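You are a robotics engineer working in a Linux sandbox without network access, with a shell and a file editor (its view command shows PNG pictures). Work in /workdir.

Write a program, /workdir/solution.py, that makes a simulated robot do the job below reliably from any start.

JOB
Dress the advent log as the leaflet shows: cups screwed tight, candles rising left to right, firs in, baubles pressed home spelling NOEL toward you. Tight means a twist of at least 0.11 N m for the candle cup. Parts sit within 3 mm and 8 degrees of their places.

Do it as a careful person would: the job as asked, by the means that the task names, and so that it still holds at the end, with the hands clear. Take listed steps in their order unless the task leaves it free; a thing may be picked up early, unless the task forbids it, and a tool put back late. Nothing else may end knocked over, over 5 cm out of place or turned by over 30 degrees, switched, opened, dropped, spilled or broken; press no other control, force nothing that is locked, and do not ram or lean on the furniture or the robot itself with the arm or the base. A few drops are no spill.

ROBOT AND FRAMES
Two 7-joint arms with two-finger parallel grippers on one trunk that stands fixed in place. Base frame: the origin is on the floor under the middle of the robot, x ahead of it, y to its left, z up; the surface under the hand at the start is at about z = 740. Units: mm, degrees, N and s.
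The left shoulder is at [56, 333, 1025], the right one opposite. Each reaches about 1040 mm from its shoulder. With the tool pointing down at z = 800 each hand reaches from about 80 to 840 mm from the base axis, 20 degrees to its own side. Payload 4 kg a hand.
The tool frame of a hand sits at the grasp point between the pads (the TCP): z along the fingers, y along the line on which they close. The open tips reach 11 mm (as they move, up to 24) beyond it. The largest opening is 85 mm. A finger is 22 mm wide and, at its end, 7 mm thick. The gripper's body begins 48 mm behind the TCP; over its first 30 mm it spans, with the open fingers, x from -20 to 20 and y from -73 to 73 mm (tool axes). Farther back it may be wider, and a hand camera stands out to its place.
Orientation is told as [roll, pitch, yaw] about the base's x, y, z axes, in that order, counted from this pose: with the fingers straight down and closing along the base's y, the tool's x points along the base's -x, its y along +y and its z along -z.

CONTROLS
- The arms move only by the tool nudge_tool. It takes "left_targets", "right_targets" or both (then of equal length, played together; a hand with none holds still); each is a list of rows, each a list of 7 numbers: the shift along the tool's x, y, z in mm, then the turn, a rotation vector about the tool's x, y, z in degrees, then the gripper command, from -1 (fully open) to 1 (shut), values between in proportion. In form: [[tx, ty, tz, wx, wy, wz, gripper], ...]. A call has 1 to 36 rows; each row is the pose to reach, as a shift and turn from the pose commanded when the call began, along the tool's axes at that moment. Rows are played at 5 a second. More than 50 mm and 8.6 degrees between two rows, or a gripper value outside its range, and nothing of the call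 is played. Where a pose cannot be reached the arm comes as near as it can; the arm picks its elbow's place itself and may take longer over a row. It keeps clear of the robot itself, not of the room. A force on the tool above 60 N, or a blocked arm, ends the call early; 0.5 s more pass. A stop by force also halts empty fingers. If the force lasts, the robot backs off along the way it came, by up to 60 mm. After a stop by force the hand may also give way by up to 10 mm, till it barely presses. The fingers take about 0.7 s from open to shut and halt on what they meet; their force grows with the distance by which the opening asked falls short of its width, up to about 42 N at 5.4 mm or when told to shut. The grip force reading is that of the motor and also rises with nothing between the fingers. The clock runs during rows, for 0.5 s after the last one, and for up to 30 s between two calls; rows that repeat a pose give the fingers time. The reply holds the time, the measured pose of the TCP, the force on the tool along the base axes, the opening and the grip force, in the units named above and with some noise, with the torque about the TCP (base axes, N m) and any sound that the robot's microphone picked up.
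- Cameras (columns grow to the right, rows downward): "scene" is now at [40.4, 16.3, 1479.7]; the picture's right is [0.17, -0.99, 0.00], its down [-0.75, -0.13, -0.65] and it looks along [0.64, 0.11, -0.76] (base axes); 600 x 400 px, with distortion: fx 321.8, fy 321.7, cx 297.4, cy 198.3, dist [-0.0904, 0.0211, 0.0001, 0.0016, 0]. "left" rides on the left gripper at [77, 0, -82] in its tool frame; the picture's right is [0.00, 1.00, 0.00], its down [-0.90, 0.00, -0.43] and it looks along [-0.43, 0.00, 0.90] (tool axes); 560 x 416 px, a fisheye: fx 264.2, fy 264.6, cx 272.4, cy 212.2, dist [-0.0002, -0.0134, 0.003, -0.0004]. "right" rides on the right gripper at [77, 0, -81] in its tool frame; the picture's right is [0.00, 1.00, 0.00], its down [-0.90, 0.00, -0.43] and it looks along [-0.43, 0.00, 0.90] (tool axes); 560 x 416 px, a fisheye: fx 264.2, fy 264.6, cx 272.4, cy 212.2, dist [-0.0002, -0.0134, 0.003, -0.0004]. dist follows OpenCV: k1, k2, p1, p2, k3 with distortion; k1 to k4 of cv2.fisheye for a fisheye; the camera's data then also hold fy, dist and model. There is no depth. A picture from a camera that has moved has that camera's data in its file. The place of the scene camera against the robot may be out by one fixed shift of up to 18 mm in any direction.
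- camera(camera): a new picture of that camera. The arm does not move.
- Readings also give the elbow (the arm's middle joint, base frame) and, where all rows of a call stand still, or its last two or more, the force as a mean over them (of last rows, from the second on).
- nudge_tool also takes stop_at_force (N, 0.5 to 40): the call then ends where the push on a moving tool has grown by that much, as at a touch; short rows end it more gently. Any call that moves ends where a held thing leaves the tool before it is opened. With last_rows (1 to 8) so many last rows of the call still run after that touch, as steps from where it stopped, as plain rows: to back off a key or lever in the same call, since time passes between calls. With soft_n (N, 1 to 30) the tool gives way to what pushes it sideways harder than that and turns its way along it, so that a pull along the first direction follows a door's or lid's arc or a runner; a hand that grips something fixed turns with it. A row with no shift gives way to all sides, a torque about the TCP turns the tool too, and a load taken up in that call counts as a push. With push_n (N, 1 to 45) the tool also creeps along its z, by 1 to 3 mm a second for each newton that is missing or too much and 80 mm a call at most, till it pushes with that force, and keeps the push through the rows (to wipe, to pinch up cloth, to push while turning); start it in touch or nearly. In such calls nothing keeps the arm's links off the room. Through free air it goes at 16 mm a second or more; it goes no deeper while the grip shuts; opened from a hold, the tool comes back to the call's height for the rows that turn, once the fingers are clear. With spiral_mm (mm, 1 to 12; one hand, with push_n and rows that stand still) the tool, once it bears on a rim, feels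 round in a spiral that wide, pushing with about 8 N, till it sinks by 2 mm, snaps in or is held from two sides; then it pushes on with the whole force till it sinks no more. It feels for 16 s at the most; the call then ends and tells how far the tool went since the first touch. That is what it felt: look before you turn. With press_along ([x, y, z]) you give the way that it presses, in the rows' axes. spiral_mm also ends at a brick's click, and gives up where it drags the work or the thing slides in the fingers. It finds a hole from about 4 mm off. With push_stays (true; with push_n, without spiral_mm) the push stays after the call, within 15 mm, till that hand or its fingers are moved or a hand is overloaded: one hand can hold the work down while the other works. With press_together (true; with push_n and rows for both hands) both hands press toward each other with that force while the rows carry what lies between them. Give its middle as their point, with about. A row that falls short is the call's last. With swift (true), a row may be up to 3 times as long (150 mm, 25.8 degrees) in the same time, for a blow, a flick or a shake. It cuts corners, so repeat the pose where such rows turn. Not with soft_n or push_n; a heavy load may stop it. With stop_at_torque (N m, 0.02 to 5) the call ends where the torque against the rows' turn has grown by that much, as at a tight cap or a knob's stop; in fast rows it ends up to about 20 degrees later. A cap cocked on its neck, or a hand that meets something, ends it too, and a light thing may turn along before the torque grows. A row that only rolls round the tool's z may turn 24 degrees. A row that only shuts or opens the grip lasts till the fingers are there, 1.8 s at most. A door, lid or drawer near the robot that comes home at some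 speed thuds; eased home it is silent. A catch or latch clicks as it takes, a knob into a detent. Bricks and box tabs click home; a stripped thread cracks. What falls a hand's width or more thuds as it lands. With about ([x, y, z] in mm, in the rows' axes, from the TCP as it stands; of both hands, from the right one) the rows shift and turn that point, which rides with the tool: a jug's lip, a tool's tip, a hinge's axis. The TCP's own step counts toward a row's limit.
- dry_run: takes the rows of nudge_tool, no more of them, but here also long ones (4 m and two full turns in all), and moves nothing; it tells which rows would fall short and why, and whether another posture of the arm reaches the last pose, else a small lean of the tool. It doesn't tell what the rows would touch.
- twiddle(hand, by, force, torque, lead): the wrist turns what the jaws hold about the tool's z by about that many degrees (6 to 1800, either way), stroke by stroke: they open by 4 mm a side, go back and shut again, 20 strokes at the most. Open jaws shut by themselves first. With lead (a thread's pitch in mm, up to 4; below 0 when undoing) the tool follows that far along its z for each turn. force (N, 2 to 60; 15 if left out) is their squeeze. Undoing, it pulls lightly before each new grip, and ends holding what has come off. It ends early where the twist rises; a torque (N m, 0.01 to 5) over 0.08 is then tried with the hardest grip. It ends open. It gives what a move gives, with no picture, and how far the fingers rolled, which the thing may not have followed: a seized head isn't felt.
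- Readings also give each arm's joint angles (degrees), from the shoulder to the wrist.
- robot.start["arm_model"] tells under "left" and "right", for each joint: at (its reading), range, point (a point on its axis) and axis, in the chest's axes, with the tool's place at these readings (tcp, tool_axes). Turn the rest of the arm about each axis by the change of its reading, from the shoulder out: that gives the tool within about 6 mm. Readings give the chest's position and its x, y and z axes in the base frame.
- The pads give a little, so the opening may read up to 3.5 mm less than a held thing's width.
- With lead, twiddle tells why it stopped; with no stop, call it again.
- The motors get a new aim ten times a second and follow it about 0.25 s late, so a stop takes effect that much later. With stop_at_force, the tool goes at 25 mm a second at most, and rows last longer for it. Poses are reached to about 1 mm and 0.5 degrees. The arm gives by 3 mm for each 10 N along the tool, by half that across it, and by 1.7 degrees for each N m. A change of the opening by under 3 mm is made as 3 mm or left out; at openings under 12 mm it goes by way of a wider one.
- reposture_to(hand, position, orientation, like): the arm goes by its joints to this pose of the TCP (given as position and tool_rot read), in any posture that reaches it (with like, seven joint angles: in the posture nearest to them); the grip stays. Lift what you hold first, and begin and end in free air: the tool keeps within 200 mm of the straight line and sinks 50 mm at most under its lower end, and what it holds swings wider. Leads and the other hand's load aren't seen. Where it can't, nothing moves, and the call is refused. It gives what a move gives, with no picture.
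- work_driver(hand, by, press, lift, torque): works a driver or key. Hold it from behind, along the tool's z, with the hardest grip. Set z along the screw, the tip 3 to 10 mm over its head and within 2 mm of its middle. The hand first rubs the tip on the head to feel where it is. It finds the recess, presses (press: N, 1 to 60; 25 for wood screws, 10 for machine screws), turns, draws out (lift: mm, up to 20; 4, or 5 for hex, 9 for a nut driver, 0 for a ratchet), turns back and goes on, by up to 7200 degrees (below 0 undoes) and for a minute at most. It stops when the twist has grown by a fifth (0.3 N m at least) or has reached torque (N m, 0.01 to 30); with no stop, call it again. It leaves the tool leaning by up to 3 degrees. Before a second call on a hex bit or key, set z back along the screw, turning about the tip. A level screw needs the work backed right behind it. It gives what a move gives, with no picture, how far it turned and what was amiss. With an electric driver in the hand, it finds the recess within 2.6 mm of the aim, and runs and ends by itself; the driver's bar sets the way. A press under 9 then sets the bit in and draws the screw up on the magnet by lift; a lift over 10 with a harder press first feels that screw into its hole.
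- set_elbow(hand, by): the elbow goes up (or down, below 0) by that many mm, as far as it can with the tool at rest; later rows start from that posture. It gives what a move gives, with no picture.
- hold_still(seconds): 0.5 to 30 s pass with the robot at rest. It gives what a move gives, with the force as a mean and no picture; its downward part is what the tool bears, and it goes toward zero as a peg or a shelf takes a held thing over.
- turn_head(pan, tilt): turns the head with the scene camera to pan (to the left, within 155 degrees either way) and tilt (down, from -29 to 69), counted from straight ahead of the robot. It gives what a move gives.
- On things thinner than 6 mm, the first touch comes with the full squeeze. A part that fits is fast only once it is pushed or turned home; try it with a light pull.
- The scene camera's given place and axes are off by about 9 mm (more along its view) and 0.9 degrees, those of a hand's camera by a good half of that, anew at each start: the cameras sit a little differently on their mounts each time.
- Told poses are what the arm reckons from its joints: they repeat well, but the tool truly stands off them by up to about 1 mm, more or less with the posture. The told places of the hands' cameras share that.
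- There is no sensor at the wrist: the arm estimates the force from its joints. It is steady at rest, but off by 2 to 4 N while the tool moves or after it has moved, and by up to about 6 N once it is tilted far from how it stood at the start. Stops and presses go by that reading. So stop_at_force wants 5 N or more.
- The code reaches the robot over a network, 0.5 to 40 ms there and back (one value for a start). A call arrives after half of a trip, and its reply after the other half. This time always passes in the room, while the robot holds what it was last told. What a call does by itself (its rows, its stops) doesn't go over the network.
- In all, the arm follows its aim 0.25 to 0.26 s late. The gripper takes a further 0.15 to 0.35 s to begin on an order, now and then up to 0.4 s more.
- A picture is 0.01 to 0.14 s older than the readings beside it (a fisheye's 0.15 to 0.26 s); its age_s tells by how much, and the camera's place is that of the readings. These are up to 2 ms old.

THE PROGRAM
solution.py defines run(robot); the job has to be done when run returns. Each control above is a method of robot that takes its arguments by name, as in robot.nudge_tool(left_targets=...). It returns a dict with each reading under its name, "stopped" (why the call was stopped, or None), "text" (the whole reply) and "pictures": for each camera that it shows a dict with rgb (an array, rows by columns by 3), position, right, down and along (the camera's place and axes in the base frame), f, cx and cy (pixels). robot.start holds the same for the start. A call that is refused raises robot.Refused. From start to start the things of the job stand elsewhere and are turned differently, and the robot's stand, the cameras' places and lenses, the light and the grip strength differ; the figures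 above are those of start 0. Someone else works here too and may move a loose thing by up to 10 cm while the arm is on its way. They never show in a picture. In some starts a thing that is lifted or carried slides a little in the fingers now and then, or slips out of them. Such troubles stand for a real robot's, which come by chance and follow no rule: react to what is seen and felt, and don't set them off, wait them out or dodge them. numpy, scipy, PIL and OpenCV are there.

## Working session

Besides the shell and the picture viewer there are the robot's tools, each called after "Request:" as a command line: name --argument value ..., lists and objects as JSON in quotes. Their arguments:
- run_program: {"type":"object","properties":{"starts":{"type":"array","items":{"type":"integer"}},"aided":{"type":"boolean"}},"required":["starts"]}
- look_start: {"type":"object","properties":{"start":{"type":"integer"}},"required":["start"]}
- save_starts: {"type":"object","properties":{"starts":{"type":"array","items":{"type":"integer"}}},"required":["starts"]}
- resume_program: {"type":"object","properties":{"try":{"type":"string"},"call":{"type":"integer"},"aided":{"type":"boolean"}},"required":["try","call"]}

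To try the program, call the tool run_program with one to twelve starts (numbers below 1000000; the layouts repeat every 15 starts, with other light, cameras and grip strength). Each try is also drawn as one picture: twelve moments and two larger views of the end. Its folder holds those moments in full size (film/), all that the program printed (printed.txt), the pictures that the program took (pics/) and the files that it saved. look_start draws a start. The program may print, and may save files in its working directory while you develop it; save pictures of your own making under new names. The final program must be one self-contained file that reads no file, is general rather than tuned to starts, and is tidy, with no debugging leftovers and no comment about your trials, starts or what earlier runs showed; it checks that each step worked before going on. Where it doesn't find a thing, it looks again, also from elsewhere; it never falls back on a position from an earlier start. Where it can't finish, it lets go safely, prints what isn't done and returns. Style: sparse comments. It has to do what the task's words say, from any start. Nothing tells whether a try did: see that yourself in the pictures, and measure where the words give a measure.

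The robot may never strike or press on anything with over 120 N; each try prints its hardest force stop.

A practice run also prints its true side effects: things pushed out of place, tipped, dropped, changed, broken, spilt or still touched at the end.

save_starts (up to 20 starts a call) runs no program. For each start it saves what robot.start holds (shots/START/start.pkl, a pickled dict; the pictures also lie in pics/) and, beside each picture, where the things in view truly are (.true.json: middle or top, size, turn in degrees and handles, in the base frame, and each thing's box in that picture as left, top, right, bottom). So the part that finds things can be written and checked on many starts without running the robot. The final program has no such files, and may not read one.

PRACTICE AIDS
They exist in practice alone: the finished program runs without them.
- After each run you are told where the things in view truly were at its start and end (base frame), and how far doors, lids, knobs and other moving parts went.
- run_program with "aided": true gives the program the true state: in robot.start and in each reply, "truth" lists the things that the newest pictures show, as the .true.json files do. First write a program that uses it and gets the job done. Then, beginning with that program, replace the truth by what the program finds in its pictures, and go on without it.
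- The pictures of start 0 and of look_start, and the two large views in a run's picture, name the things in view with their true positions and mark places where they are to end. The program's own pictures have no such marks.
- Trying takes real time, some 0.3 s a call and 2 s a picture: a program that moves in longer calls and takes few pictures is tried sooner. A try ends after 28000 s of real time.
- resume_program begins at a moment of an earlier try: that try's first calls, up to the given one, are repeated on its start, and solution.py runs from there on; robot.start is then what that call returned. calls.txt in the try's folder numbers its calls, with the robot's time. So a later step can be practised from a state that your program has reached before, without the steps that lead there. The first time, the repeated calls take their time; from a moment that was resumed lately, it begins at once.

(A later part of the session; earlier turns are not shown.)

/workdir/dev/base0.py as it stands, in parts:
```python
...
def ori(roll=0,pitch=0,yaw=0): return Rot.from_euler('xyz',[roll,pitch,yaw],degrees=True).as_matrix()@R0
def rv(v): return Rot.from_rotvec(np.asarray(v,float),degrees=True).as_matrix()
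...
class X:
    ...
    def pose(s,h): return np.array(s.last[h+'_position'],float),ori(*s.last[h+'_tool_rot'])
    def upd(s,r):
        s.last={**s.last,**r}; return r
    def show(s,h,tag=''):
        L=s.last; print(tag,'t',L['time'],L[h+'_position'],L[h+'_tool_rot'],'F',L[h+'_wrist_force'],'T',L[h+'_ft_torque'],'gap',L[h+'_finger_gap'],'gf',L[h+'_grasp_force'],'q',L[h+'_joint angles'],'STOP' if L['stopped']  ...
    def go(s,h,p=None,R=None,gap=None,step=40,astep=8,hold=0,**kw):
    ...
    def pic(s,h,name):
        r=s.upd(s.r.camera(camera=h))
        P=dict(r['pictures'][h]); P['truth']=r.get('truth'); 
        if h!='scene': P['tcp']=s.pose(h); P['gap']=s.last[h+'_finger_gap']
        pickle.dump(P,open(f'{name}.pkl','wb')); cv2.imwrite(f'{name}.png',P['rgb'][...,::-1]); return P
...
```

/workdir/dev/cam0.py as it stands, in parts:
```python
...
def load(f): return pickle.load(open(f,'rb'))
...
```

Request:
run_program --starts '[2]' --aided true

```text
start 2: the program ran to its end; ended at 38 s after 48 calls; force stops 0; side effects: none; picture: runs/005_start2/film.png
truly, at the start (base frame, mm): birch log middle [629.0, 49.0, 768.0], turned 51.0 degrees; advent candle middle [723.0, -271.0, 775.0], turned -87.0 degrees; advent candle middle [784.0, -204.0, 783.0], turned -87.0 degrees; advent candle middle [720.0, -207.0, 790.0], turned -87.0 degrees; advent candle middle [787.0, -268.0, 798.0], turned -87.0 degrees; flat fir middle [747.0, 355.0, 794.0], turned -90.0 degrees; flat fir middle [747.0, 275.0, 794.0], turned -90.0 degrees; candle cup middle [530.0, -226.0, 754.0], turned 62.0 degrees; letter bauble middle [665.0, 280.0, 779.0], turned -90.0 degrees; candle cup middle [473.0, -297.0, 754.0], turned -106.0 degrees;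 letter bauble middle [497.0, 313.0, 757.0], turned 74.0 degrees; candle cup middle [593.0, -173.0, 754.0], turned -77.0 degrees; letter bauble middle [715.0, 424.0, 757.0], turned 0.0 degrees; candle cup middle [652.0, -237.0, 754.0], turned -84.0 degrees; letter bauble middle [590.0, 280.0, 779.0], turned -90.0 degrees; pick rack middle [665.0, 315.0, 750.0], turned -90.0 degrees
truly, at the end (base frame, mm): birch log middle [498.0, 47.0, 768.0], turned 24.0 degrees; advent candle middle [723.0, -271.0, 775.0], turned -87.0 degrees; advent candle middle [784.0, -204.0, 783.0], turned -87.0 degrees; advent candle middle [720.0, -207.0, 790.0], turned -87.0 degrees; advent candle middle [787.0, -268.0, 798.0], turned -87.0 degrees; flat fir middle [747.0, 355.0, 794.0], turned -90.0 degrees; flat fir middle [747.0, 275.0, 794.0], turned -90.0 degrees; candle cup middle [530.0, -226.0, 754.0], turned 62.0 degrees; letter bauble middle [665.0, 280.0, 779.0], turned -90.0 degrees; candle cup middle [473.0, -297.0, 754.0], turned -106.0 degrees; letter bauble middle [497.0, 313.0, 757.0], turned 74.0 degrees; candle cup middle [604.0, -183.0, 754.0], turned -74.0 degrees; letter bauble middle [715.0, 424.0, 757.0], turned 0.0 degrees; candle cup middle [652.0, -237.0, 754.0], turned -84.0 degrees; letter bauble middle [590.0, 280.0, 779.0], turned -90.0 degrees; pick rack middle [665.0, 315.0, 750.0], turned -90.0 degrees
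.1] F [1.2, 3.2, 0.9] T [0.29, -0.04, -0.02] gap 5.5 gf 31.5 q [16.9, 60.0, -44.0, 68.5, 41.1, 66.8, 67.1]  
[622.  21.] 55.0 t 13.9 [538.8, -45.1, 808.9] [0.1, -0.2, 51.1] F [0.8, 3.5, 0.4] T [0.22, 0.05, -0.09] gap 5.5 gf 31.5 q [19.4, 60.9, -43.7, 65.9, 40.9, 67.9, 66.5]  
[616.   4.] 57.0 t 15.2 [535.3, -65.7, 809.1] [0.0, -0.2, 51.0] F [1.5, 2.9, 1.1] T [0.2, 0.03, -0.12] gap 5.5 gf 31.7 q [22.0, 61.9, -43.3, 62.9, 40.6, 69.2, 66.0]  
[611. -12.] 59.0 t 16.8 [533.0, -84.9, 809.1] [0.1, -0.2, 51.1] F [1.1, 4.0, 0.8] T [0.16, 0.03, -0.04] gap 5.5 gf 31.6 q [24.5, 63.1, -43.0, 59.6, 40.3, 70.7, 65.8]  
[606. -29.] 61.0 t 18.2 [529.7, -104.4, 809.1] [0.1, -0.2, 51.1] F [2.3, 4.2, -0.4] T [0.15, 0.31, -0.01] gap 5.5 gf 32.1 q [27.0, 64.2, -42.7, 56.2, 40.1, 72.2, 65.6]  
[593. -26.] 58.0 t 19.7 [512.2, -97.6, 809.1] [-0.3, 0.3, 56.9] F [2.8, 0.2, -0.1] T [0.17, -0.13, -0.09] gap 5.5 gf 31.4 q [25.5, 62.1, -43.5, 62.4, 40.4, 69.0, 57.0]  
[580. -21.] 54.0 t 21.3 [494.4, -86.8, 809.3] [0.0, -0.1, 54.2] F [2.8, -0.1, 0.6] T [0.26, -0.14, -0.17] gap 5.5 gf 32.5 q [24.5, 60.3, -43.9, 67.6, 40.9, 67.1, 57.1]  
[567. -15.] 50.0 t 22.7 [477.7, -75.0, 809.2] [0.1, 0.2, 50.1] F [2.0, -0.9, 0.7] T [0.35, -0.23, -0.15] gap 5.5 gf 32.0 q [22.9, 58.5, -44.9, 73.0, 41.5, 64.9, 58.9]  
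[556.  -9.] 46.0 t 24.1 [462.1, -62.2, 809.5] [0.0, 0.1, 45.7] F [2.1, -1.6, 0.5] T [0.23, -0.05, -0.1] gap 5.5 gf 31.8 q [21.3, 56.7, -45.9, 78.3, 42.4, 62.6, 60.7]  
[545.  -1.] 42.0 t 26.3 [448.1, -48.7, 810.9] [0.1, 0.1, 42.0] F [2.0, 0.2, -2.9] T [0.16, 0.0, -0.12] gap 5.5 gf 32.0 q [19.8, 55.2, -46.8, 82.7, 43.0, 61.1, 62.5]  
[534.   7.] 39.0 t 27.6 [434.6, -34.3, 812.4] [0.0, -0.3, 38.2] F [0.9, 0.4, -0.9] T [0.24, 0.04, -0.13] gap 5.5 gf 31.6 q [18.4, 53.4, -47.6, 87.4, 44.0, 59.2, 63.9]  
[524.  16.] 35.0 t 29.0 [421.8, -18.4, 811.7] [0.1, 0.2, 34.7] F [0.2, -0.2, -1.8] T [0.12, -0.18, -0.02] gap 5.5 gf 31.7 q [16.2, 52.1, -48.8, 91.8, 44.6, 57.4, 66.1]  
[514.  26.] 31.0 t 30.6 [410.0, -2.2, 811.1] [0.1, -0.2, 31.1] F [0.7, -0.7, -1.1] T [0.43, -0.06, -0.15] gap 5.5 gf 31.9 q [14.6, 50.7, -49.5, 96.0, 45.7, 55.6, 67.7]  
[506.  36.] 28.0 t 32.2 [400.5, 14.9, 811.7] [-0.3, 0.2, 27.3] F [2.2, -1.0, -1.5] T [0.26, 0.06, 0.0] gap 5.5 gf 31.5 q [11.9, 49.4, -50.8, 100.2, 46.6, 53.6, 70.4]  
[498.  47.] 24.0 t 33.6 [391.0, 32.5, 811.2] [0.3, -0.1, 24.0] F [2.5, -1.0, -1.6] T [0.3, 0.01, -0.19] gap 5.5 gf 32.3 q [10.3, 48.4, -51.5, 103.5, 47.4, 52.9, 72.5]  
(array([498.,  47.]), 24.0)
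```

```bash
cd /workdir/dev && cat > e4.py <<'E'
def tr(x,name):
    r=x.upd(x.r.camera(camera='scene'))
    return [t for t in r['truth'] if t['name']==name]
def logp(x):
    t=tr(x,'birch log')[0]; return np.array(t['centre'][:2]),t['yaw'],t['tilt']
def e(a): return np.array([np.cos(np.radians(a)),np.sin(np.radians(a))])
def run(robot):
    x=X(robot); h='left'
    x.go('right',[400,-450,1000],ori())
    c,a,_=logp(x)
    s=c+30*e(a+90); y0=a-90
    x.go(h,[*s,900],ori(0,0,y0),gap=84,hold=2)
    x.go(h,[*s,812],ori(0,0,y0),stop_at_force=8); x.show(h)
    x.go(h,[*s,802],ori(0,0,y0),gap=77,hold=2,stop_at_force=8); x.show(h)
    x.go(h,gap=0,hold=4); x.show(h,'grip')
    for k in (1,2,3,4,6,8,10,15,20,30,40,50):
        r=x.go(h,[*(c+30*e(a+90+k)),802],ori(0,0,y0+k),astep=1,hold=2); print(k,logp(x),end=' '); x.show(h)
        if r['stopped']: break
    x.pic(h,'g')
    x.go(h,x.pose(h)[0]+[0,0,2],gap=84,hold=4)
    x.go(h,x.pose(h)[0]+[0,0,100])
    print(logp(x))
E
cat base0.py e4.py > ../solution.py
```

```text
(no output)
```

Request:
run_program --starts '[2,10]' --aided true

```text
start 2: the program ran to its end; ended at 29 s after 28 calls; force stops 0; side effects: none; picture: runs/006_start2/film.png
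truly, at the start (base frame, mm): birch log middle [629.0, 49.0, 768.0], turned 51.0 degrees; advent candle middle [723.0, -271.0, 775.0], turned -87.0 degrees; advent candle middle [784.0, -204.0, 783.0], turned -87.0 degrees; advent candle middle [720.0, -207.0, 790.0], turned -87.0 degrees; advent candle middle [787.0, -268.0, 798.0], turned -87.0 degrees; flat fir middle [747.0, 355.0, 794.0], turned -90.0 degrees; flat fir middle [747.0, 275.0, 794.0], turned -90.0 degrees; candle cup middle [530.0, -226.0, 754.0], turned 62.0 degrees; letter bauble middle [665.0, 280.0, 779.0], turned -90.0 degrees; candle cup middle [473.0, -297.0, 754.0], turned -106.0 degrees; letter bauble middle [497.0, 313.0, 757.0], turned 74.0 degrees; candle cup middle [593.0, -173.0, 754.0], turned -77.0 degrees; letter bauble middle [715.0, 424.0, 757.0], turned 0.0 degrees; candle cup middle [652.0, -237.0, 754.0], turned -84.0 degrees; letter bauble middle [590.0, 280.0, 779.0], turned -90.0 degrees; pick rack middle [665.0, 315.0, 750.0], turned -90.0 degrees
truly, at the end (base frame, mm): birch log middle [614.0, 20.0, 768.0], turned 52.0 degrees; advent candle middle [723.0, -271.0, 775.0], turned -87.0 degrees; advent candle middle [784.0, -204.0, 783.0], turned -87.0 degrees; advent candle middle [720.0, -207.0, 790.0], turned -87.0 degrees; advent candle middle [787.0, -268.0, 798.0], turned -87.0 degrees; flat fir middle [747.0, 355.0, 794.0], turned -90.0 degrees; flat fir middle [747.0, 275.0, 794.0], turned -90.0 degrees; candle cup middle [530.0, -226.0, 754.0], turned 62.0 degrees; letter bauble middle [665.0, 280.0, 779.0], turned -90.0 degrees; candle cup middle [473.0, -297.0, 754.0], turned -106.0 degrees; letter bauble middle [497.0, 313.0, 757.0], turned 74.0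 degrees; candle cup middle [593.0, -173.0, 754.0], turned -77.0 degrees; letter bauble middle [715.0, 424.0, 757.0], turned 0.0 degrees; candle cup middle [652.0, -237.0, 754.0], turned -84.0 degrees; letter bauble middle [590.0, 280.0, 779.0], turned -90.0 degrees; pick rack middle [665.0, 315.0, 750.0], turned -90.0 degrees
 t 9.1 [605.5, 68.0, 812.0] [-0.1, 0.0, -39.1] F [0.7, -0.3, 1.5] T [0.04, -0.01, 0.14] gap 85.1 gf 0.1 q [0.9, 68.3, -64.3, 66.3, 59.1, 77.3, 160.4]  
 t 10.4 [605.4, 68.0, 802.1] [-0.1, 0.0, -39.1] F [0.2, -0.3, -0.3] T [0.09, -0.09, 0.02] gap 77.3 gf 0.0 q [0.9, 69.0, -63.8, 66.8, 59.5, 76.3, 160.1]  
grip t 12.5 [605.7, 68.0, 802.3] [0.2, -0.2, -38.7] F [-0.1, -0.5, -0.3] T [0.1, 0.02, -0.02] gap 71.5 gf 32.4 q [0.8, 68.8, -63.7, 67.2, 59.7, 75.9, 159.5]  
1 (array([629.,  49.]), 51.0, 0)  t 13.7 [605.8, 67.9, 802.2] [0.1, 0.2, -38.7] F [-1.1, 2.2, -0.2] T [0.33, -0.05, -0.3] gap 71.5 gf 32.8 q [1.2, 69.0, -63.6, 66.4, 59.5, 76.5, 159.8]  
2 (array([629.,  49.]), 51.0, 0)  t 15.0 [606.5, 67.4, 802.1] [0.1, -0.3, -37.1] F [1.4, 1.9, 1.0] T [0.24, -0.14, -0.36] gap 71.5 gf 32.6 q [0.7, 69.3, -64.6, 66.9, 60.5, 76.5, 157.7]  
3 (array([629.,  49.]), 51.0, 0)  t 16.4 [606.1, 67.7, 802.0] [0.0, 0.1, -35.7] F [3.6, 3.4, 1.5] T [0.17, -0.14, -0.38] gap 71.5 gf 32.6 q [0.9, 69.3, -64.4, 66.4, 60.0, 76.8, 156.7]  
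4 (array([627.,  48.]), 52.0, 0)  t 17.5 [604.1, 66.4, 802.0] [0.1, -0.1, -34.6] F [3.9, 1.8, 0.5] T [0.33, -0.07, -0.14] gap 71.3 gf 32.2 q [1.0, 69.1, -64.2, 67.1, 60.0, 76.4, 155.0]  
6 (array([626.,  48.]), 52.0, 0)  t 18.9 [604.1, 65.8, 802.3] [0.1, 0.1, -33.1] F [4.6, 5.0, 1.2] T [0.1, 0.16, -0.19] gap 71.3 gf 31.6 q [1.2, 69.0, -63.9, 66.9, 59.7, 76.4, 153.6]  
8 (array([625.,  47.]), 52.0, 0)  t 20.4 [603.2, 64.9, 802.2] [-0.1, 0.1, -30.9] F [3.6, 4.8, 2.2] T [0.23, 0.13, -0.27] gap 70.8 gf 31.3 q [1.3, 68.9, -63.5, 66.9, 59.2, 76.1, 151.5]  
10 (array([625.,  46.]), 52.0, 0)  t 21.8 [603.1, 63.6, 802.0] [0.2, 0.1, -28.8] F [3.5, 3.8, 2.0] T [0.28, 0.01, -0.07] gap 70.4 gf 29.8 q [1.6, 68.7, -63.1, 66.8, 59.0, 76.0, 149.4]  
15 (array([623.,  44.]), 52.0, 0)  t 24.3 [601.4, 61.4, 801.9] [-0.1, 0.0, -23.8] F [2.3, 4.9, 2.3] T [0.13, 0.0, 0.09] gap 69.2 gf 32.3 q [1.9, 68.3, -62.3, 67.0, 58.1, 75.3, 144.6]  
20 (array([617.,  28.]), 52.0, 0)  t 25.9 [605.5, 66.2, 809.3] [0.7, -0.2, -20.3] F [1.4, 6.5, 5.5] T [0.11, 0.05, 0.04] gap 21.6 gf 2.7 q [2.0, 67.3, -61.5, 66.6, 57.6, 75.7, 141.8]  
(array([614.,  20.]), 52.0, 0)

start 10: the program ran to its end; ended at 28 s after 28 calls; force stops 0; side effects: none; picture: runs/006_start10/film.png
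truly, at the start (base frame, mm): birch log middle [611.0, -59.0, 768.0], turned 54.0 degrees; advent candle middle [704.0, -433.0, 775.0], turned -85.0 degrees; advent candle middle [762.0, -363.0, 783.0], turned -85.0 degrees; advent candle middle [699.0, -369.0, 790.0], turned -85.0 degrees; advent candle middle [768.0, -427.0, 798.0], turned -85.0 degrees; flat fir middle [747.0, 255.0, 794.0], turned -90.0 degrees; flat fir middle [747.0, 175.0, 794.0], turned -90.0 degrees; candle cup middle [506.0, -275.0, 754.0], turned -90.0 degrees; letter bauble middle [665.0, 180.0, 779.0], turned -90.0 degrees; candle cup middle [531.0, -368.0, 754.0], turned -160.0 degrees; letter bauble middle [420.0, 215.0, 757.0], turned -97.0 degrees; candle cup middle [675.0, -296.0, 754.0], turned 74.0 degrees; letter bauble middle [642.0, 317.0, 757.0], turned -70.0 degrees; candle cup middle [624.0, -383.0, 754.0], turned -93.0 degrees; letter bauble middle [590.0, 180.0, 779.0], turned -90.0 degrees; pick rack middle [665.0, 215.0, 750.0], turned -90.0 degrees
truly, at the end (base frame, mm): birch log middle [598.0, -91.0, 768.0], turned 56.0 degrees; advent candle middle [704.0, -433.0, 775.0], turned -85.0 degrees; advent candle middle [762.0, -363.0, 783.0], turned -85.0 degrees; advent candle middle [699.0, -369.0, 790.0], turned -85.0 degrees; advent candle middle [768.0, -427.0, 798.0], turned -85.0 degrees; flat fir middle [747.0, 255.0, 794.0], turned -90.0 degrees; flat fir middle [747.0, 175.0, 794.0], turned -90.0 degrees; candle cup middle [506.0, -275.0, 754.0], turned -90.0 degrees; letter bauble middle [665.0, 180.0, 779.0], turned -90.0 degrees; candle cup middle [531.0, -368.0, 754.0], turned -160.0 degrees; letter bauble middle [420.0, 215.0, 757.0], turned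 -97.0 degrees; candle cup middle [675.0, -296.0, 754.0], turned 74.0 degrees; letter bauble middle [642.0, 317.0, 757.0], turned -70.0 degrees; candle cup middle [624.0, -383.0, 754.0], turned -93.0 degrees; letter bauble middle [590.0, 180.0, 779.0], turned -90.0 degrees; pick rack middle [665.0, 215.0, 750.0], turned -90.0 degrees
 t 8.4 [586.6, -41.5, 812.6] [-0.1, 0.3, -36.3] F [0.0, 0.7, 1.3] T [0.04, -0.02, 0.09] gap 85.2 gf 0.0 q [16.1, 69.5, -58.1, 53.9, 53.9, 79.1, 155.9]  
 t 9.7 [586.9, -41.4, 801.9] [0.1, -0.2, -35.8] F [1.4, 0.2, -1.3] T [0.02, 0.05, -0.01] gap 77.2 gf 0.0 q [15.9, 69.8, -57.5, 55.3, 54.4, 77.3, 154.6]  
grip t 11.6 [587.2, -40.6, 802.2] [0.2, 0.1, -35.7] F [1.2, 1.4, -0.1] T [0.41, 0.03, 0.11] gap 71.6 gf 25.8 q [16.1, 70.0, -57.4, 54.6, 54.3, 77.9, 154.9]  
1 (array([611., -59.]), 54.0, 0)  t 12.8 [587.2, -40.5, 802.2] [0.2, -0.2, -35.7] F [2.8, 2.5, -0.2] T [0.47, 0.0, -0.31] gap 71.6 gf 25.6 q [15.8, 69.8, -57.4, 55.3, 54.4, 77.2, 154.5]  
2 (array([610., -60.]), 54.0, 0)  t 14.1 [586.8, -41.9, 802.3] [-0.1, -0.2, -34.2] F [2.6, 3.8, -0.7] T [0.22, 0.1, -0.22] gap 71.6 gf 25.5 q [15.9, 69.7, -57.3, 55.2, 54.1, 77.1, 153.1]  
3 (array([610., -61.]), 55.0, 0)  t 15.4 [586.6, -43.0, 802.3] [-0.1, 0.2, -32.8] F [3.1, 4.5, 1.3] T [0.29, -0.2, -0.49] gap 71.6 gf 25.2 q [16.4, 70.0, -57.0, 54.2, 53.7, 77.8, 152.3]  
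4 (array([609., -61.]), 55.0, 0)  t 16.5 [585.6, -43.2, 802.1] [-0.1, -0.4, -31.8] F [4.4, 3.0, -0.2] T [-0.03, 0.06, -0.39] gap 71.6 gf 25.8 q [16.0, 69.5, -56.9, 55.6, 53.7, 76.7, 150.6]  
6 (array([608., -61.]), 55.0, 0)  t 17.8 [585.1, -43.3, 802.1] [-0.1, 0.0, -30.4] F [4.4, 2.9, -0.1] T [0.13, 0.02, -0.45] gap 71.2 gf 25.1 q [16.3, 69.6, -56.6, 55.0, 53.3, 77.2, 149.5]  
8 (array([608., -62.]), 55.0, 0)  t 19.3 [584.8, -44.8, 802.2] [0.2, 0.3, -27.4] F [4.3, 3.2, -0.2] T [0.23, -0.07, -0.27] gap 70.8 gf 23.9 q [17.0, 69.6, -55.9, 54.2, 52.8, 77.6, 146.9]  
10 (array([607., -62.]), 55.0, 0)  t 20.6 [584.4, -45.6, 802.1] [0.0, -0.2, -26.0] F [4.8, 2.9, 2.4] T [0.32, 0.07, -0.09] gap 70.8 gf 23.9 q [16.7, 69.2, -55.8, 55.2, 52.8, 76.6, 145.1]  
15 (array([604., -65.]), 55.0, 0)  t 22.8 [582.7, -48.2, 802.1] [0.1, -0.2, -20.6] F [5.2, 3.2, 1.7] T [0.25, -0.04, 0.1] gap 69.6 gf 20.8 q [17.3, 69.0, -54.8, 55.0, 51.9, 76.3, 139.7]  
20 (array([600., -82.]), 56.0, 0)  t 24.9 [585.6, -45.6, 808.6] [0.2, -0.1, -15.4] F [1.0, 6.7, 5.4] T [0.46, 0.02, -0.11] gap 26.4 gf 8.6 q [17.5, 68.4, -53.9, 54.1, 50.7, 76.9, 135.6]  
(array([598., -91.]), 56.0, 0)
```

```bash
cd /workdir/runs; for d in 006* 007*; do echo $d; cut -c1-200 $d/printed.txt; done
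```

```text
006_start10
 t 8.4 [586.6, -41.5, 812.6] [-0.1, 0.3, -36.3] F [0.0, 0.7, 1.3] T [0.04, -0.02, 0.09] gap 85.2 gf 0.0 q [16.1, 69.5, -58.1, 53.9, 53.9, 79.1, 155.9]  
 t 9.7 [586.9, -41.4, 801.9] [0.1, -0.2, -35.8] F [1.4, 0.2, -1.3] T [0.02, 0.05, -0.01] gap 77.2 gf 0.0 q [15.9, 69.8, -57.5, 55.3, 54.4, 77.3, 154.6]  
grip t 11.6 [587.2, -40.6, 802.2] [0.2, 0.1, -35.7] F [1.2, 1.4, -0.1] T [0.41, 0.03, 0.11] gap 71.6 gf 25.8 q [16.1, 70.0, -57.4, 54.6, 54.3, 77.9, 154.9]  
1 (array([611., -59.]), 54.0, 0)  t 12.8 [587.2, -40.5, 802.2] [0.2, -0.2, -35.7] F [2.8, 2.5, -0.2] T [0.47, 0.0, -0.31] gap 71.6 gf 25.6 q [15.8, 69.8, -57.4, 55.3, 54.4, 77.2, 154.5]  
2 (array([610., -60.]), 54.0, 0)  t 14.1 [586.8, -41.9, 802.3] [-0.1, -0.2, -34.2] F [2.6, 3.8, -0.7] T [0.22, 0.1, -0.22] gap 71.6 gf 25.5 q [15.9, 69.7, -57.3, 55.2, 54.1, 77.1, 153.1]  
3 (array([610., -61.]), 55.0, 0)  t 15.4 [586.6, -43.0, 802.3] [-0.1, 0.2, -32.8] F [3.1, 4.5, 1.3] T [0.29, -0.2, -0.49] gap 71.6 gf 25.2 q [16.4, 70.0, -57.0, 54.2, 53.7, 77.8, 152.3]  
4 (array([609., -61.]), 55.0, 0)  t 16.5 [585.6, -43.2, 802.1] [-0.1, -0.4, -31.8] F [4.4, 3.0, -0.2] T [-0.03, 0.06, -0.39] gap 71.6 gf 25.8 q [16.0, 69.5, -56.9, 55.6, 53.7, 76.7, 150.6]  
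6 (array([608., -61.]), 55.0, 0)  t 17.8 [585.1, -43.3, 802.1] [-0.1, 0.0, -30.4] F [4.4, 2.9, -0.1] T [0.13, 0.02, -0.45] gap 71.2 gf 25.1 q [16.3, 69.6, -56.6, 55.0, 53.3, 77.2, 149.5]  
8 (array([608., -62.]), 55.0, 0)  t 19.3 [584.8, -44.8, 802.2] [0.2, 0.3, -27.4] F [4.3, 3.2, -0.2] T [0.23, -0.07, -0.27] gap 70.8 gf 23.9 q [17.0, 69.6, -55.9, 54.2, 52.8, 77.6, 146.9]  
10 (array([607., -62.]), 55.0, 0)  t 20.6 [584.4, -45.6, 802.1] [0.0, -0.2, -26.0] F [4.8, 2.9, 2.4] T [0.32, 0.07, -0.09] gap 70.8 gf 23.9 q [16.7, 69.2, -55.8, 55.2, 52.8, 76.6, 145.1]  
15 (array([604., -65.]), 55.0, 0)  t 22.8 [582.7, -48.2, 802.1] [0.1, -0.2, -20.6] F [5.2, 3.2, 1.7] T [0.25, -0.04, 0.1] gap 69.6 gf 20.8 q [17.3, 69.0, -54.8, 55.0, 51.9, 76.3, 139.7]  
20 (array([600., -82.]), 56.0, 0)  t 24.9 [585.6, -45.6, 808.6] [0.2, -0.1, -15.4] F [1.0, 6.7, 5.4] T [0.46, 0.02, -0.11] gap 26.4 gf 8.6 q [17.5, 68.4, -53.9, 54.1, 50.7, 76.9, 135.6]  
(array([598., -91.]), 56.0, 0)
006_start2
 t 9.1 [605.5, 68.0, 812.0] [-0.1, 0.0, -39.1] F [0.7, -0.3, 1.5] T [0.04, -0.01, 0.14] gap 85.1 gf 0.1 q [0.9, 68.3, -64.3, 66.3, 59.1, 77.3, 160.4]  
 t 10.4 [605.4, 68.0, 802.1] [-0.1, 0.0, -39.1] F [0.2, -0.3, -0.3] T [0.09, -0.09, 0.02] gap 77.3 gf 0.0 q [0.9, 69.0, -63.8, 66.8, 59.5, 76.3, 160.1]  
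grip t 12.5 [605.7, 68.0, 802.3] [0.2, -0.2, -38.7] F [-0.1, -0.5, -0.3] T [0.1, 0.02, -0.02] gap 71.5 gf 32.4 q [0.8, 68.8, -63.7, 67.2, 59.7, 75.9, 159.5]  
1 (array([629.,  49.]), 51.0, 0)  t 13.7 [605.8, 67.9, 802.2] [0.1, 0.2, -38.7] F [-1.1, 2.2, -0.2] T [0.33, -0.05, -0.3] gap 71.5 gf 32.8 q [1.2, 69.0, -63.6, 66.4, 59.5, 76.5, 159.8]  
2 (array([629.,  49.]), 51.0, 0)  t 15.0 [606.5, 67.4, 802.1] [0.1, -0.3, -37.1] F [1.4, 1.9, 1.0] T [0.24, -0.14, -0.36] gap 71.5 gf 32.6 q [0.7, 69.3, -64.6, 66.9, 60.5, 76.5, 157.7]  
3 (array([629.,  49.]), 51.0, 0)  t 16.4 [606.1, 67.7, 802.0] [0.0, 0.1, -35.7] F [3.6, 3.4, 1.5] T [0.17, -0.14, -0.38] gap 71.5 gf 32.6 q [0.9, 69.3, -64.4, 66.4, 60.0, 76.8, 156.7]  
4 (array([627.,  48.]), 52.0, 0)  t 17.5 [604.1, 66.4, 802.0] [0.1, -0.1, -34.6] F [3.9, 1.8, 0.5] T [0.33, -0.07, -0.14] gap 71.3 gf 32.2 q [1.0, 69.1, -64.2, 67.1, 60.0, 76.4, 155.0]  
6 (array([626.,  48.]), 52.0, 0)  t 18.9 [604.1, 65.8, 802.3] [0.1, 0.1, -33.1] F [4.6, 5.0, 1.2] T [0.1, 0.16, -0.19] gap 71.3 gf 31.6 q [1.2, 69.0, -63.9, 66.9, 59.7, 76.4, 153.6]  
8 (array([625.,  47.]), 52.0, 0)  t 20.4 [603.2, 64.9, 802.2] [-0.1, 0.1, -30.9] F [3.6, 4.8, 2.2] T [0.23, 0.13, -0.27] gap 70.8 gf 31.3 q [1.3, 68.9, -63.5, 66.9, 59.2, 76.1, 151.5]  
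10 (array([625.,  46.]), 52.0, 0)  t 21.8 [603.1, 63.6, 802.0] [0.2, 0.1, -28.8] F [3.5, 3.8, 2.0] T [0.28, 0.01, -0.07] gap 70.4 gf 29.8 q [1.6, 68.7, -63.1, 66.8, 59.0, 76.0, 149.4]  
15 (array([623.,  44.]), 52.0, 0)  t 24.3 [601.4, 61.4, 801.9] [-0.1, 0.0, -23.8] F [2.3, 4.9, 2.3] T [0.13, 0.0, 0.09] gap 69.2 gf 32.3 q [1.9, 68.3, -62.3, 67.0, 58.1, 75.3, 144.6]  
20 (array([617.,  28.]), 52.0, 0)  t 25.9 [605.5, 66.2, 809.3] [0.7, -0.2, -20.3] F [1.4, 6.5, 5.5] T [0.11, 0.05, 0.04] gap 21.6 gf 2.7 q [2.0, 67.3, -61.5, 66.6, 57.6, 75.7, 141.8]  
(array([614.,  20.]), 52.0, 0)
007*cut: '007*/printed.txt': No such file or directory
```

```bash
cd /workdir/dev && cat >> base0.py <<'E'
def tr(x,name,cam='scene'):
    r=x.upd(x.r.camera(camera=cam))
    return [t for t in r['truth'] if t['name']==name]
def near(x,name,p,cam='scene'):
    l=tr(x,name,cam)
    if not l: return None
    t=min(l,key=lambda t:np.linalg.norm(np.array(t['centre'][:2])-p[:2])); return t['centre'],t['yaw'],t['tilt']
def logp(x):
    t=tr(x,'birch log')[0]; return np.array(t['centre'][:2]),t['yaw'],t['tilt']
def e(a): return np.array([np.cos(np.radians(a)),np.sin(np.radians(a))])
def extra(r):
    keep=[l for l in r['text'].split('\n') if not l.startswith(('left_','right_','chest','head','time:','left joints','right joints'))]
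    if keep: print('   >>',' | '.join(keep))
def sh(x,h,tag=''):
    L=x.last; print(tag,L[h+'_position'],L[h+'_tool_rot'],'F',L[h+'_wrist_force'],'Tz',L[h+'_ft_torque'][2],'gap',L[h+'_finger_gap'],L[h+'_grasp_force']); extra(L)
E
cat > e5.py <<'E'
def run(robot):
    x=X(robot); h='right'
    x.go('left',[350,500,1000],ori())
    c,a,_=logp(x)
    cups=[(437,-261),(557,-175)]
    for k,(sx,off) in enumerate(((99,(0,0)),(33,(2,1.5)))):
        s=c+sx*e(a)+30*e(a+90); Y=ori(0,0,a+90)
        x.go(h,[*cups[k],850],Y,gap=45)
        x.go(h,[*cups[k],767.5],Y,hold=1)
        x.go(h,gap=0,hold=4); sh(x,h,'grip')
        x.go(h,[*cups[k],850]); x.pic(h,f'held{k}')
        x.go(h,[*(s+off),850]); x.go(h,[*(s+off),830],hold=1); x.pic(h,f'over{k}')
        x.go(h,[*(s+off),810],stop_at_force=5,step=2); sh(x,h,'touch'); x.pic(h,f'touch{k}')
        if k:
            x.upd(robot.nudge_tool(right_targets=[[0,0,0,0,0,0,1]]*3,push_n=8,spiral_mm=5)); sh(x,h,'spiral')
        print(near(x,'candle cup',s,h))
        for i in range(3):
            r=x.upd(robot.twiddle(hand=h,by=720,force=20,torque=0.16,lead=1.0)); sh(x,h,'twiddle'); print(r['time'],near(x,'candle cup',s,h))
        x.pic(h,f'done{k}')
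        x.g[h]=0
        x.go(h,x.pose(h)[0]+[0,0,60])
        print(logp(x))
E
cat base0.py e5.py > ../solution.py
```

```text
(no output)
```

Request:
run_program --starts '[0]' --aided true

```text
start 0: the program ran to its end; ended at 238 s after 43 calls; force stops 0; side effects: none; picture: runs/007_start0/film.png
truly, at the start (base frame, mm): birch log middle [650.0, 55.0, 768.0], turned -123.0 degrees; advent candle middle [719.0, -250.0, 775.0], turned -90.0 degrees; advent candle middle [783.0, -186.0, 783.0], turned -90.0 degrees; advent candle middle [719.0, -186.0, 790.0], turned -90.0 degrees; advent candle middle [783.0, -250.0, 798.0], turned -90.0 degrees; flat fir middle [768.0, 393.0, 794.0], turned -88.0 degrees; flat fir middle [771.0, 313.0, 794.0], turned -88.0 degrees; candle cup middle [557.0, -175.0, 754.0], turned -95.0 degrees; letter bauble middle [688.0, 316.0, 779.0], turned -88.0 degrees; candle cup middle [437.0, -261.0, 754.0], turned 57.0 degrees; letter bauble middle [482.0, 368.0, 757.0], turned -128.0 degrees; candle cup middle [630.0, -174.0, 754.0], turned -52.0 degrees; letter bauble middle [642.0, 470.0, 757.0], turned 6.0 degrees; candle cup middle [647.0, -247.0, 754.0], turned 112.0 degrees; letter bauble middle [412.0, 253.0, 757.0], turned 101.0 degrees
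truly, at the end (base frame, mm): birch log middle [649.0, 54.0, 768.0], turned -123.0 degrees; advent candle middle [719.0, -250.0, 775.0], turned -90.0 degrees; advent candle middle [783.0, -186.0, 783.0], turned -90.0 degrees; advent candle middle [719.0, -186.0, 790.0], turned -90.0 degrees; advent candle middle [783.0, -250.0, 798.0], turned -90.0 degrees; flat fir middle [768.0, 393.0, 794.0], turned -88.0 degrees; flat fir middle [771.0, 313.0, 794.0], turned -88.0 degrees; candle cup middle [657.0, 10.0, 799.0], turned -92.0 degrees; letter bauble middle [688.0, 316.0, 779.0], turned -88.0 degrees; candle cup middle [621.0, -46.0, 799.0], turned 60.0 degrees; letter bauble middle [482.0, 368.0, 757.0], turned -128.0 degrees; candle cup middle [630.0, -174.0, 754.0], turned -52.0 degrees; letter bauble middle [642.0, 470.0, 757.0], turned 6.0 degrees; candle cup middle [647.0, -247.0, 754.0], turned 112.0 degrees; letter bauble middle [412.0, 253.0, 757.0], turned 101.0 degrees; candle rack middle [751.0, -218.0, 748.0], turned -90.0 degrees
grip [436.2, -260.1, 767.0] [0.0, 0.0, -32.9] F [0.0, -0.3, -0.5] Tz -0.08 gap 30.0 42.0
touch [621.5, -44.4, 814.9] [0.1, -0.2, -33.0] F [0.3, 0.6, 0.4] Tz -0.02 gap 30.0 41.2
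   >> stopped in row 11 (right hand): the force on the tool changed by as much as was asked; the commanded pose now lies on the row's line, as far along as the tool got
([622.0, -45.0, 802.0], 56.0, 0)
twiddle [622.1, -45.2, 813.7] [0.1, 0.4, 146.7] F [0.3, 0.5, 0.6] Tz -0.15 gap 44.9 0.1
   >> fingers rolled: 720.0 | strokes: 5
63.9 ([622.0, -45.0, 800.0], 56.0, 0)
twiddle [621.9, -45.4, 813.2] [0.7, 0.5, -147.8] F [1.1, 0.3, -0.2] Tz -0.23 gap 44.9 0.2
   >> fingers rolled: 339.0 | strokes: 5 | stopped: the twist at the wrist rose to the torque asked for
105.5 ([622.0, -45.0, 799.0], 64.0, 0)
twiddle [621.8, -45.2, 813.4] [0.5, 0.7, -151.3] F [-0.4, 0.1, -1.3] Tz -0.21 gap 44.5 0.0
   >> fingers rolled: 2.0 | strokes: 2 | stopped: the twist at the wrist rose to the torque asked for
117.2 ([622.0, -45.0, 799.0], 60.0, 0)
(array([650.,  55.]), -122.0, 0)
grip [556.9, -174.3, 767.1] [-0.2, 0.1, -32.9] F [-0.4, 0.1, 0.5] Tz 0.14 gap 29.6 41.4
touch [658.7, 12.7, 822.8] [-0.1, -0.1, -33.0] F [-0.8, 0.5, 1.6] Tz -0.11 gap 29.6 42.1
   >> stopped in row 7 (right hand): the force on the tool changed by as much as was asked; the commanded pose now lies on the row's line, as far along as the tool got
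spiral [657.0, 9.6, 815.2] [-0.1, 0.0, -33.0] F [-1.0, 0.6, 0.5] Tz -0.01 gap 29.6 42.0
   >> the right tool went since the first touch: [-1.8, -2.8, -7.9] | stopped in row 3 (right hand): it sank and bears again, or is held from two sides; the commanded pose is now the measured one
([657.0, 10.0, 802.0], -96.0, 0)
twiddle [657.0, 9.7, 813.5] [0.1, -0.6, 146.6] F [-0.4, 0.9, 0.6] Tz -0.1 gap 44.5 0.0
   >> fingers rolled: 720.0 | strokes: 5
184.3 ([657.0, 10.0, 800.0], -96.0, 0)
twiddle [656.8, 9.4, 812.9] [-0.6, -0.6, -147.6] F [-1.1, -0.2, -0.3] Tz -0.12 gap 44.9 0.1
   >> fingers rolled: 345.0 | strokes: 5 | stopped: the twist at the wrist rose to the torque asked for
225.5 ([657.0, 10.0, 799.0], -90.0, 0)
twiddle [656.9, 9.5, 813.1] [-0.5, -0.6, -150.0] F [-1.0, 0.1, -1.5] Tz 0.1 gap 44.5 0.0
   >> fingers rolled: 2.0 | strokes: 2 | stopped: the twist at the wrist rose to the torque asked for
237.5 ([657.0, 10.0, 799.0], -92.0, 0)
(array([649.,  54.]), -123.0, 0)
```

```bash
cd /workdir/dev && cat > kin0.py <<'E'
class Kin:
    def __init__(s,start,h):
        m=start['arm_model'][h]; C=np.array(start['chest axes']).T; o=np.array(start['chest position'])
        s.at=np.array(m['at']); s.lim=np.array(m['range']); s.pt=np.array(m['point'])@C.T+o; s.ax=np.array(m['axis'])@C.T
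        s.ax/=np.linalg.norm(s.ax,axis=1)[:,None]
        s.tcp=C@np.array(m['tcp'])+o; s.R=Rot.from_matrix(C@np.array(m['tool_axes']).T).as_matrix()
    def fk(s,q):
        R=np.eye(3); t=np.zeros(3); P=[];A=[]
        for Ri,p,a in zip(Rot.from_rotvec(s.ax*np.radians(q-s.at)[:,None]).as_matrix(),s.pt,s.ax):
            P.append(R@p+t); A.append(R@a); t=t+R@(p-Ri@p); R=R@Ri
        return R@s.tcp+t,R@s.R,np.array(P),np.array(A)
    def ik(s,p,R,q,n=60):
        q=np.array(q,float)
        for _ in range(n):
            pc,Rc,P,A=s.fk(q); err=np.r_[p-pc,300*Rot.from_matrix(R@Rc.T).as_rotvec()]
            if np.linalg.norm(err)<.05: break
            J=np.vstack([np.cross(A,pc-P).T,300*A.T])
            dq=np.degrees(J.T@np.linalg.solve(J@J.T+100*np.eye(6),err)); dq*=min(1,15/np.abs(dq).max())
            q=np.clip(q+dq,s.lim[:,0],s.lim[:,1])
        return q,np.linalg.norm(err)
E
python3 - <<'E'
exec(open('base0.py').read()); exec(open('kin0.py').read())
np.set_printoptions(precision=1,suppress=True)
s=pickle.load(open('../shots/0/start.pkl','rb'))
L=Kin(s,'left');Rr=Kin(s,'right')
p,R,P,A=L.fk(np.array([13.1, 45.4, 28.6, 96.1, -65.1, 23.3, -120.3])); print(p,'vs 708.8, 369.8, 828.9')
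p,R,P,A=L.fk(np.array([0,90,0,2,0,0,0.])); print(p,P[5],np.linalg.norm(P[5]-[60,330,1025]))
for K,sg in ((L,1),(Rr,-1)):
    print(K.ik(np.array([450,sg*300,1000]),ori(),[-30,30,-50,90,25,70,150]))
for tilt in (0,2,4,6):
    print(tilt,L.ik(np.array([793,375,800]),rv([0,-tilt,0])@ori(0,0,90),[-10,70,-40,30,35,80,90],300))
E
```

```text
[708.7 369.2 828.7] vs 708.8, 369.8, 828.9
[1103.9  328.9 1002.9] [ 794.6  329.  1013.6] 734.7168845645526
(array([-35.8,  22.8, -55.6,  97.7,  19.9,  70.1, 155.4]), np.float64(0.0001676007468546355))
(array([-35.9,  22.8, -55.6,  97.8,  19.9,  70.1, 155.4]), np.float64(0.00016951190981779024))
0 (array([ -2.5,  85.6, -30.5,   2. ,  30.8,  98.5,  95.1]), np.float64(59.521151399038025))
2 (array([ -7.2,  79. , -36.5,  14.4,  35.8,  87.4,  88.7]), np.float64(0.012889119770638623))
4 (array([ -9.7,  75.6, -36.8,  24.1,  36. ,  80.9,  85.5]), np.float64(0.011620282238938724))
6 (array([-11.6,  73.2, -37. ,  31.1,  36.3,  75.6,  83.1]), np.float64(0.0040003790078097234))
```

```bash
cd /workdir/dev && cat > e6.py <<'E'
def run(robot):
    x=X(robot); h='right'
    c,a=np.array([649.4,54.4]),-122.7
    for k,(p,top,s) in enumerate((((783,-250),851,(621.5,-45.5)),((719,-186),836,(657,9.6)))):
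        Y=ori(0,-20,0); Y2=ori(0,-20,a+90); z=top-15
        x.go(h,[600,-150,940],Y,gap=40)
        x.go(h,[p[0]-15,p[1],top+45],Y); x.pic(h,f'c_pre{k}')
        x.go(h,[*p,z],Y,hold=1,step=15)
        x.go(h,gap=0 if k else 19,hold=4); sh(x,h,'grip')
        x.go(h,[*p,z+20],step=3); sh(x,h,'lift')
        x.go(h,[*p,z+110]); x.pic(h,f'c_held{k}')
        L=z-744
        x.go(h,[*s,L+850],Y2); x.go(h,[*s,L+818],Y2,hold=1); x.pic(h,f'c_over{k}')
        x.go(h,[*s,L+790],stop_at_force=6,step=2); sh(x,h,f'touch foot {x.pose(h)[0][2]-L}'); x.pic(h,f'c_touch{k}')
        x.go(h,x.pose(h)[0]-[0,0,15],stop_at_force=15,step=2); sh(x,h,f'push foot {x.pose(h)[0][2]-L}')
        x.go(h,gap=40,hold=3)
        x.go(h,x.pose(h)[0]+[0,0,60]); print(near(x,'advent candle',np.array(s),h))
    x.go(h,[450,-350,1000],ori())
    h='left'
    x.upd(robot.reposture_to(hand=h,position=[450,350,1050],orientation=[0,0,0],like=[-36,23,-56,98,20,70,155])); x.show(h)
    Y=rv([0,-2,0])@ori(0,0,90); p=(771,313)
    x.go(h,[700,313,900],Y,gap=25); x.go(h,[*p,870],Y); x.pic(h,'f_pre')
    x.go(h,[*p,815],Y,hold=1,step=15); x.show(h); x.pic(h,'f_at')
    x.go(h,gap=0,hold=4); sh(x,h,'grip')
    x.go(h,[*p,835],step=3); sh(x,h,'lift')
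    x.go(h,[740,300,900]); x.pic(h,'f_held')
    s=c-152*e(a); Y=ori(0,0,a+180); L=815-748
    x.go(h,[*s,L+820],Y); x.go(h,[*s,L+790],Y,hold=1); x.pic(h,'f_over')
    x.go(h,[*s,L+765],stop_at_force=6,step=2); sh(x,h,f'touch foot {x.pose(h)[0][2]-L}'); x.pic(h,'f_touch')
    x.upd(robot.nudge_tool(left_targets=[[0,0,0,0,0,0,1]]*3,push_n=15,spiral_mm=4)); sh(x,h,f'spiral foot {x.pose(h)[0][2]-L}')
    x.go(h,gap=25,hold=3)
    x.go(h,x.pose(h)[0]+[0,0,70]); print(near(x,'flat fir',np.array(s),h))
    p=(688,316); Y=ori(0,0,2)
    x.go(h,[*p,890],Y,gap=62); x.go(h,[*p,830],Y); x.pic(h,'b_pre')
    x.go(h,[*p,800],Y,hold=1); x.go(h,gap=0,hold=4); sh(x,h,'grip')
    x.go(h,[*p,820],step=3); sh(x,h,'lift')
    x.go(h,[*p,900]); x.pic(h,'b_held')
    s=c-99*e(a)-30*e(a+90); Y=ori(0,0,a+90); L=800-746
    x.go(h,[*s,900],Y); x.go(h,[*s,L+790],Y,hold=1); x.pic(h,'b_over')
    x.go(h,[*s,L+765],stop_at_force=6,step=2); sh(x,h,f'touch foot {x.pose(h)[0][2]-L}'); x.pic(h,'b_touch')
    x.upd(robot.nudge_tool(left_targets=[[0,0,0,0,0,0,1]]*3,push_n=10,spiral_mm=4)); sh(x,h,f'spiral foot {x.pose(h)[0][2]-L}')
    for f in (15,25,35):
        x.upd(robot.nudge_tool(left_targets=[[0,0,0,0,0,0,1]]*5,push_n=f)); sh(x,h,f'push {f} foot {x.pose(h)[0][2]-L}');  print(near(x,'letter bauble',np.array(s),h))
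    x.go(h,gap=60,hold=3)
    x.go(h,x.pose(h)[0]+[0,0,70]); print(near(x,'letter bauble',np.array(s),h)); x.pic(h,'b_done')
E
cat base0.py e6.py > ../solution.py
```

```text
(no output)
```

Request:
resume_program --try "007_start0" --call 43 --aided true

```text
start 0: the program ran to its end; ended at 364 s after 78 calls; force stops 0; side effects: none; picture: runs/008_start0/film.png
truly, at the start (base frame, mm): birch log middle [650.0, 55.0, 768.0], turned -123.0 degrees; advent candle middle [719.0, -250.0, 775.0], turned -90.0 degrees; advent candle middle [783.0, -186.0, 783.0], turned -90.0 degrees; advent candle middle [719.0, -186.0, 790.0], turned -90.0 degrees; advent candle middle [783.0, -250.0, 798.0], turned -90.0 degrees; flat fir middle [768.0, 393.0, 794.0], turned -88.0 degrees; flat fir middle [771.0, 313.0, 794.0], turned -88.0 degrees; candle cup middle [557.0, -175.0, 754.0], turned -95.0 degrees; letter bauble middle [688.0, 316.0, 779.0], turned -88.0 degrees; candle cup middle [437.0, -261.0, 754.0], turned 57.0 degrees; letter bauble middle [482.0, 368.0, 757.0], turned -128.0 degrees; candle cup middle [630.0, -174.0, 754.0], turned -52.0 degrees; letter bauble middle [642.0, 470.0, 757.0], turned 6.0 degrees; candle cup middle [647.0, -247.0, 754.0], turned 112.0 degrees; letter bauble middle [412.0, 253.0, 757.0], turned 101.0 degrees
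truly, at the end (base frame, mm): birch log middle [650.0, 54.0, 768.0], turned -123.0 degrees; advent candle middle [719.0, -250.0, 775.0], turned -90.0 degrees; advent candle middle [783.0, -186.0, 783.0], turned -90.0 degrees; advent candle middle [657.0, 10.0, 845.0], turned -122.0 degrees; advent candle middle [820.0, 25.0, 751.0], turned -169.0 degrees; flat fir middle [769.0, 393.0, 794.0], turned -88.0 degrees; flat fir middle [731.0, 182.0, 819.0], turned -123.0 degrees; candle cup middle [657.0, 10.0, 799.0], turned -92.0 degrees; letter bauble middle [678.0, 154.0, 805.0], turned -123.0 degrees; candle cup middle [622.0, -46.0, 799.0], turned 59.0 degrees; letter bauble middle [482.0, 368.0, 757.0], turned -128.0 degrees; candle cup middle [630.0, -174.0, 754.0], turned -52.0 degrees; letter bauble middle [642.0, 470.0, 757.0], turned 6.0 degrees; candle cup middle [647.0, -247.0, 754.0], turned 112.0 degrees; letter bauble middle [412.0, 253.0, 757.0], turned 101.0 degrees; pick rack middle [689.0, 350.0, 750.0], turned -88.0 degrees
 Tz -0.09 gap 22.0 42.0
   >> stopped in row 8 (right hand): the force on the tool changed by as much as was asked; the commanded pose now lies on the row's line, as far along as the tool got
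([657.0, 10.0, 845.0], -122.0, 0)
 t 300.8 [450.1, 350.2, 1050.1] [0.0, 0.1, -0.2] F [0.5, -0.8, -1.3] T [-0.06, -0.18, 0.1] gap 85.2 gf 0.0 q [-45.8, 21.0, -59.6, 91.0, 18.4, 78.8, 164.3]  
 t 306.3 [770.7, 313.9, 814.3] [-2.0, 0.0, 90.0] F [-0.9, -0.7, -0.5] T [0.19, -0.37, 0.23] gap 24.8 gf 0.2 q [-3.8, 69.9, -22.3, 31.4, 21.4, 78.9, 82.3]  
grip [770.3, 313.3, 815.0] [-1.9, 0.0, 89.9] F [-1.8, 0.2, 0.0] Tz 0.2 gap 4.0 37.9
lift [771.4, 312.9, 834.6] [-1.9, 0.0, 89.9] F [-0.4, 1.0, 0.0] Tz 0.01 gap 4.0 38.1
touch foot 784.7 [732.0, 183.1, 851.7] [0.0, -0.4, 57.3] F [-1.6, 0.1, 0.2] Tz 0.16 gap 4.0 37.7
   >> stopped in row 7 (left hand): the force on the tool changed by as much as was asked; the commanded pose now lies on the row's line, as far along as the tool got
spiral foot 773.1 [730.6, 180.6, 840.1] [0.4, 0.3, 57.0] F [0.5, -0.2, -0.3] Tz 0.24 gap 4.0 38.4
   >> the left tool went since the first touch: [-1.3, -2.2, -11.6] | stopped in row 3 (left hand): it sank and bears again, or is held from two sides; the commanded pose is now the measured one
([732.0, 182.0, 819.0], -123.0, 1)
grip [687.5, 315.4, 800.2] [-0.1, 0.1, 2.1] F [-0.4, 1.2, -2.0] Tz 0.2 gap 44.9 41.0
lift [688.5, 315.6, 820.5] [-0.1, 0.1, 2.1] F [-0.5, 1.2, -1.5] Tz 0.01 gap 44.9 40.7
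touch foot 785.2 [677.4, 152.6, 839.2] [-0.2, -0.2, -33.0] F [-0.8, -0.4, 1.2] Tz 0.02 gap 44.9 40.8
   >> stopped in row 6 (left hand): the force on the tool changed by as much as was asked; the commanded pose now lies on the row's line, as far along as the tool got
spiral foot 770.8 [674.6, 156.4, 824.8] [-0.5, -0.2, -33.2] F [-0.1, -1.5, -1.4] Tz 0.18 gap 44.9 40.4
   >> the left tool went since the first touch: [-2.8, 4.2, -14.3] | heard: snap | stopped in row 3 (left hand): it sank and bears again, or is held from two sides; the commanded pose is now the measured one
push 15 foot 770.3 [675.2, 155.5, 824.3] [0.0, -0.7, -33.3] F [-7.1, -0.4, 14.8] Tz 0.21 gap 44.9 40.7
([677.0, 154.0, 805.0], -123.0, 1)
push 25 foot 770.2 [675.2, 155.4, 824.2] [-0.2, -1.1, -33.3] F [-8.7, 0.4, 24.4] Tz 0.18 gap 44.9 41.4
([678.0, 154.0, 805.0], -123.0, 0)
push 35 foot 769.8 [675.4, 155.3, 823.8] [-0.6, -1.4, -33.4] F [-13.1, 2.4, 36.0] Tz 0.13 gap 44.9 41.4
([678.0, 154.0, 805.0], -123.0, 0)
([678.0, 154.0, 805.0], -123.0, 0)
```

```bash
cd /workdir/runs; ls; head -14 008*/printed.txt | cut -c1-250
```

```text
002_start2
003_start0
004_start2
005_start2
006_start10
006_start2
007_start0
008_start0
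grip [782.9, -250.2, 836.3] [0.0, -20.0, -0.1] F [-1.8, -1.7, 1.0] Tz -0.17 gap 22.0 20.0
lift [783.4, -250.4, 856.6] [0.0, -20.0, -0.1] F [-0.9, -0.4, -0.3] Tz -0.24 gap 22.0 20.3
touch foot 813.2 [621.3, -44.7, 905.2] [0.1, -19.6, -32.9] F [-0.6, -0.3, -0.6] Tz -0.16 gap 22.0 20.3
   >> stopped in row 6 (right hand): the force on the tool changed by as much as was asked; the commanded pose now lies on the row's line, as far along as the tool got
push foot 813.0 [622.4, -44.7, 905.0] [0.3, -20.0, -33.1] F [-0.6, -1.9, 0.0] Tz -0.1 gap 22.0 20.2
   >> stopped in row 8 (right hand): the force on the tool changed by as much as was asked; the commanded pose now lies on the row's line, as far along as the tool got
([719.0, -186.0, 790.0], -90.0, 0)
grip [718.2, -185.4, 822.1] [-0.1, -20.1, -0.2] F [-1.9, -0.6, 1.5] Tz -0.09 gap 22.0 42.0
lift [719.0, -186.6, 840.2] [-0.1, -20.1, -0.2] F [-1.6, -0.1, -1.2] Tz -0.18 gap 22.0 42.2
touch foot 800.1 [657.2, 9.9, 877.1] [0.2, -19.7, -32.7] F [-2.4, -1.2, -0.1] Tz -0.08 gap 22.0 41.8
   >> stopped in row 13 (right hand): the force on the tool changed by as much as was asked; the commanded pose now lies on the row's line, as far along as the tool got
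push foot 800.1 [657.4, 10.1, 877.1] [0.1, -19.7, -32.7] F [-2.5, -1.9, 0.1] Tz -0.09 gap 22.0 42.0
   >> stopped in row 8 (right hand): the force on the tool changed by as much as was asked; the commanded pose now lies on the row's line, as far along as the tool got
([657.0, 10.0, 845.0], -122.0, 0)
```

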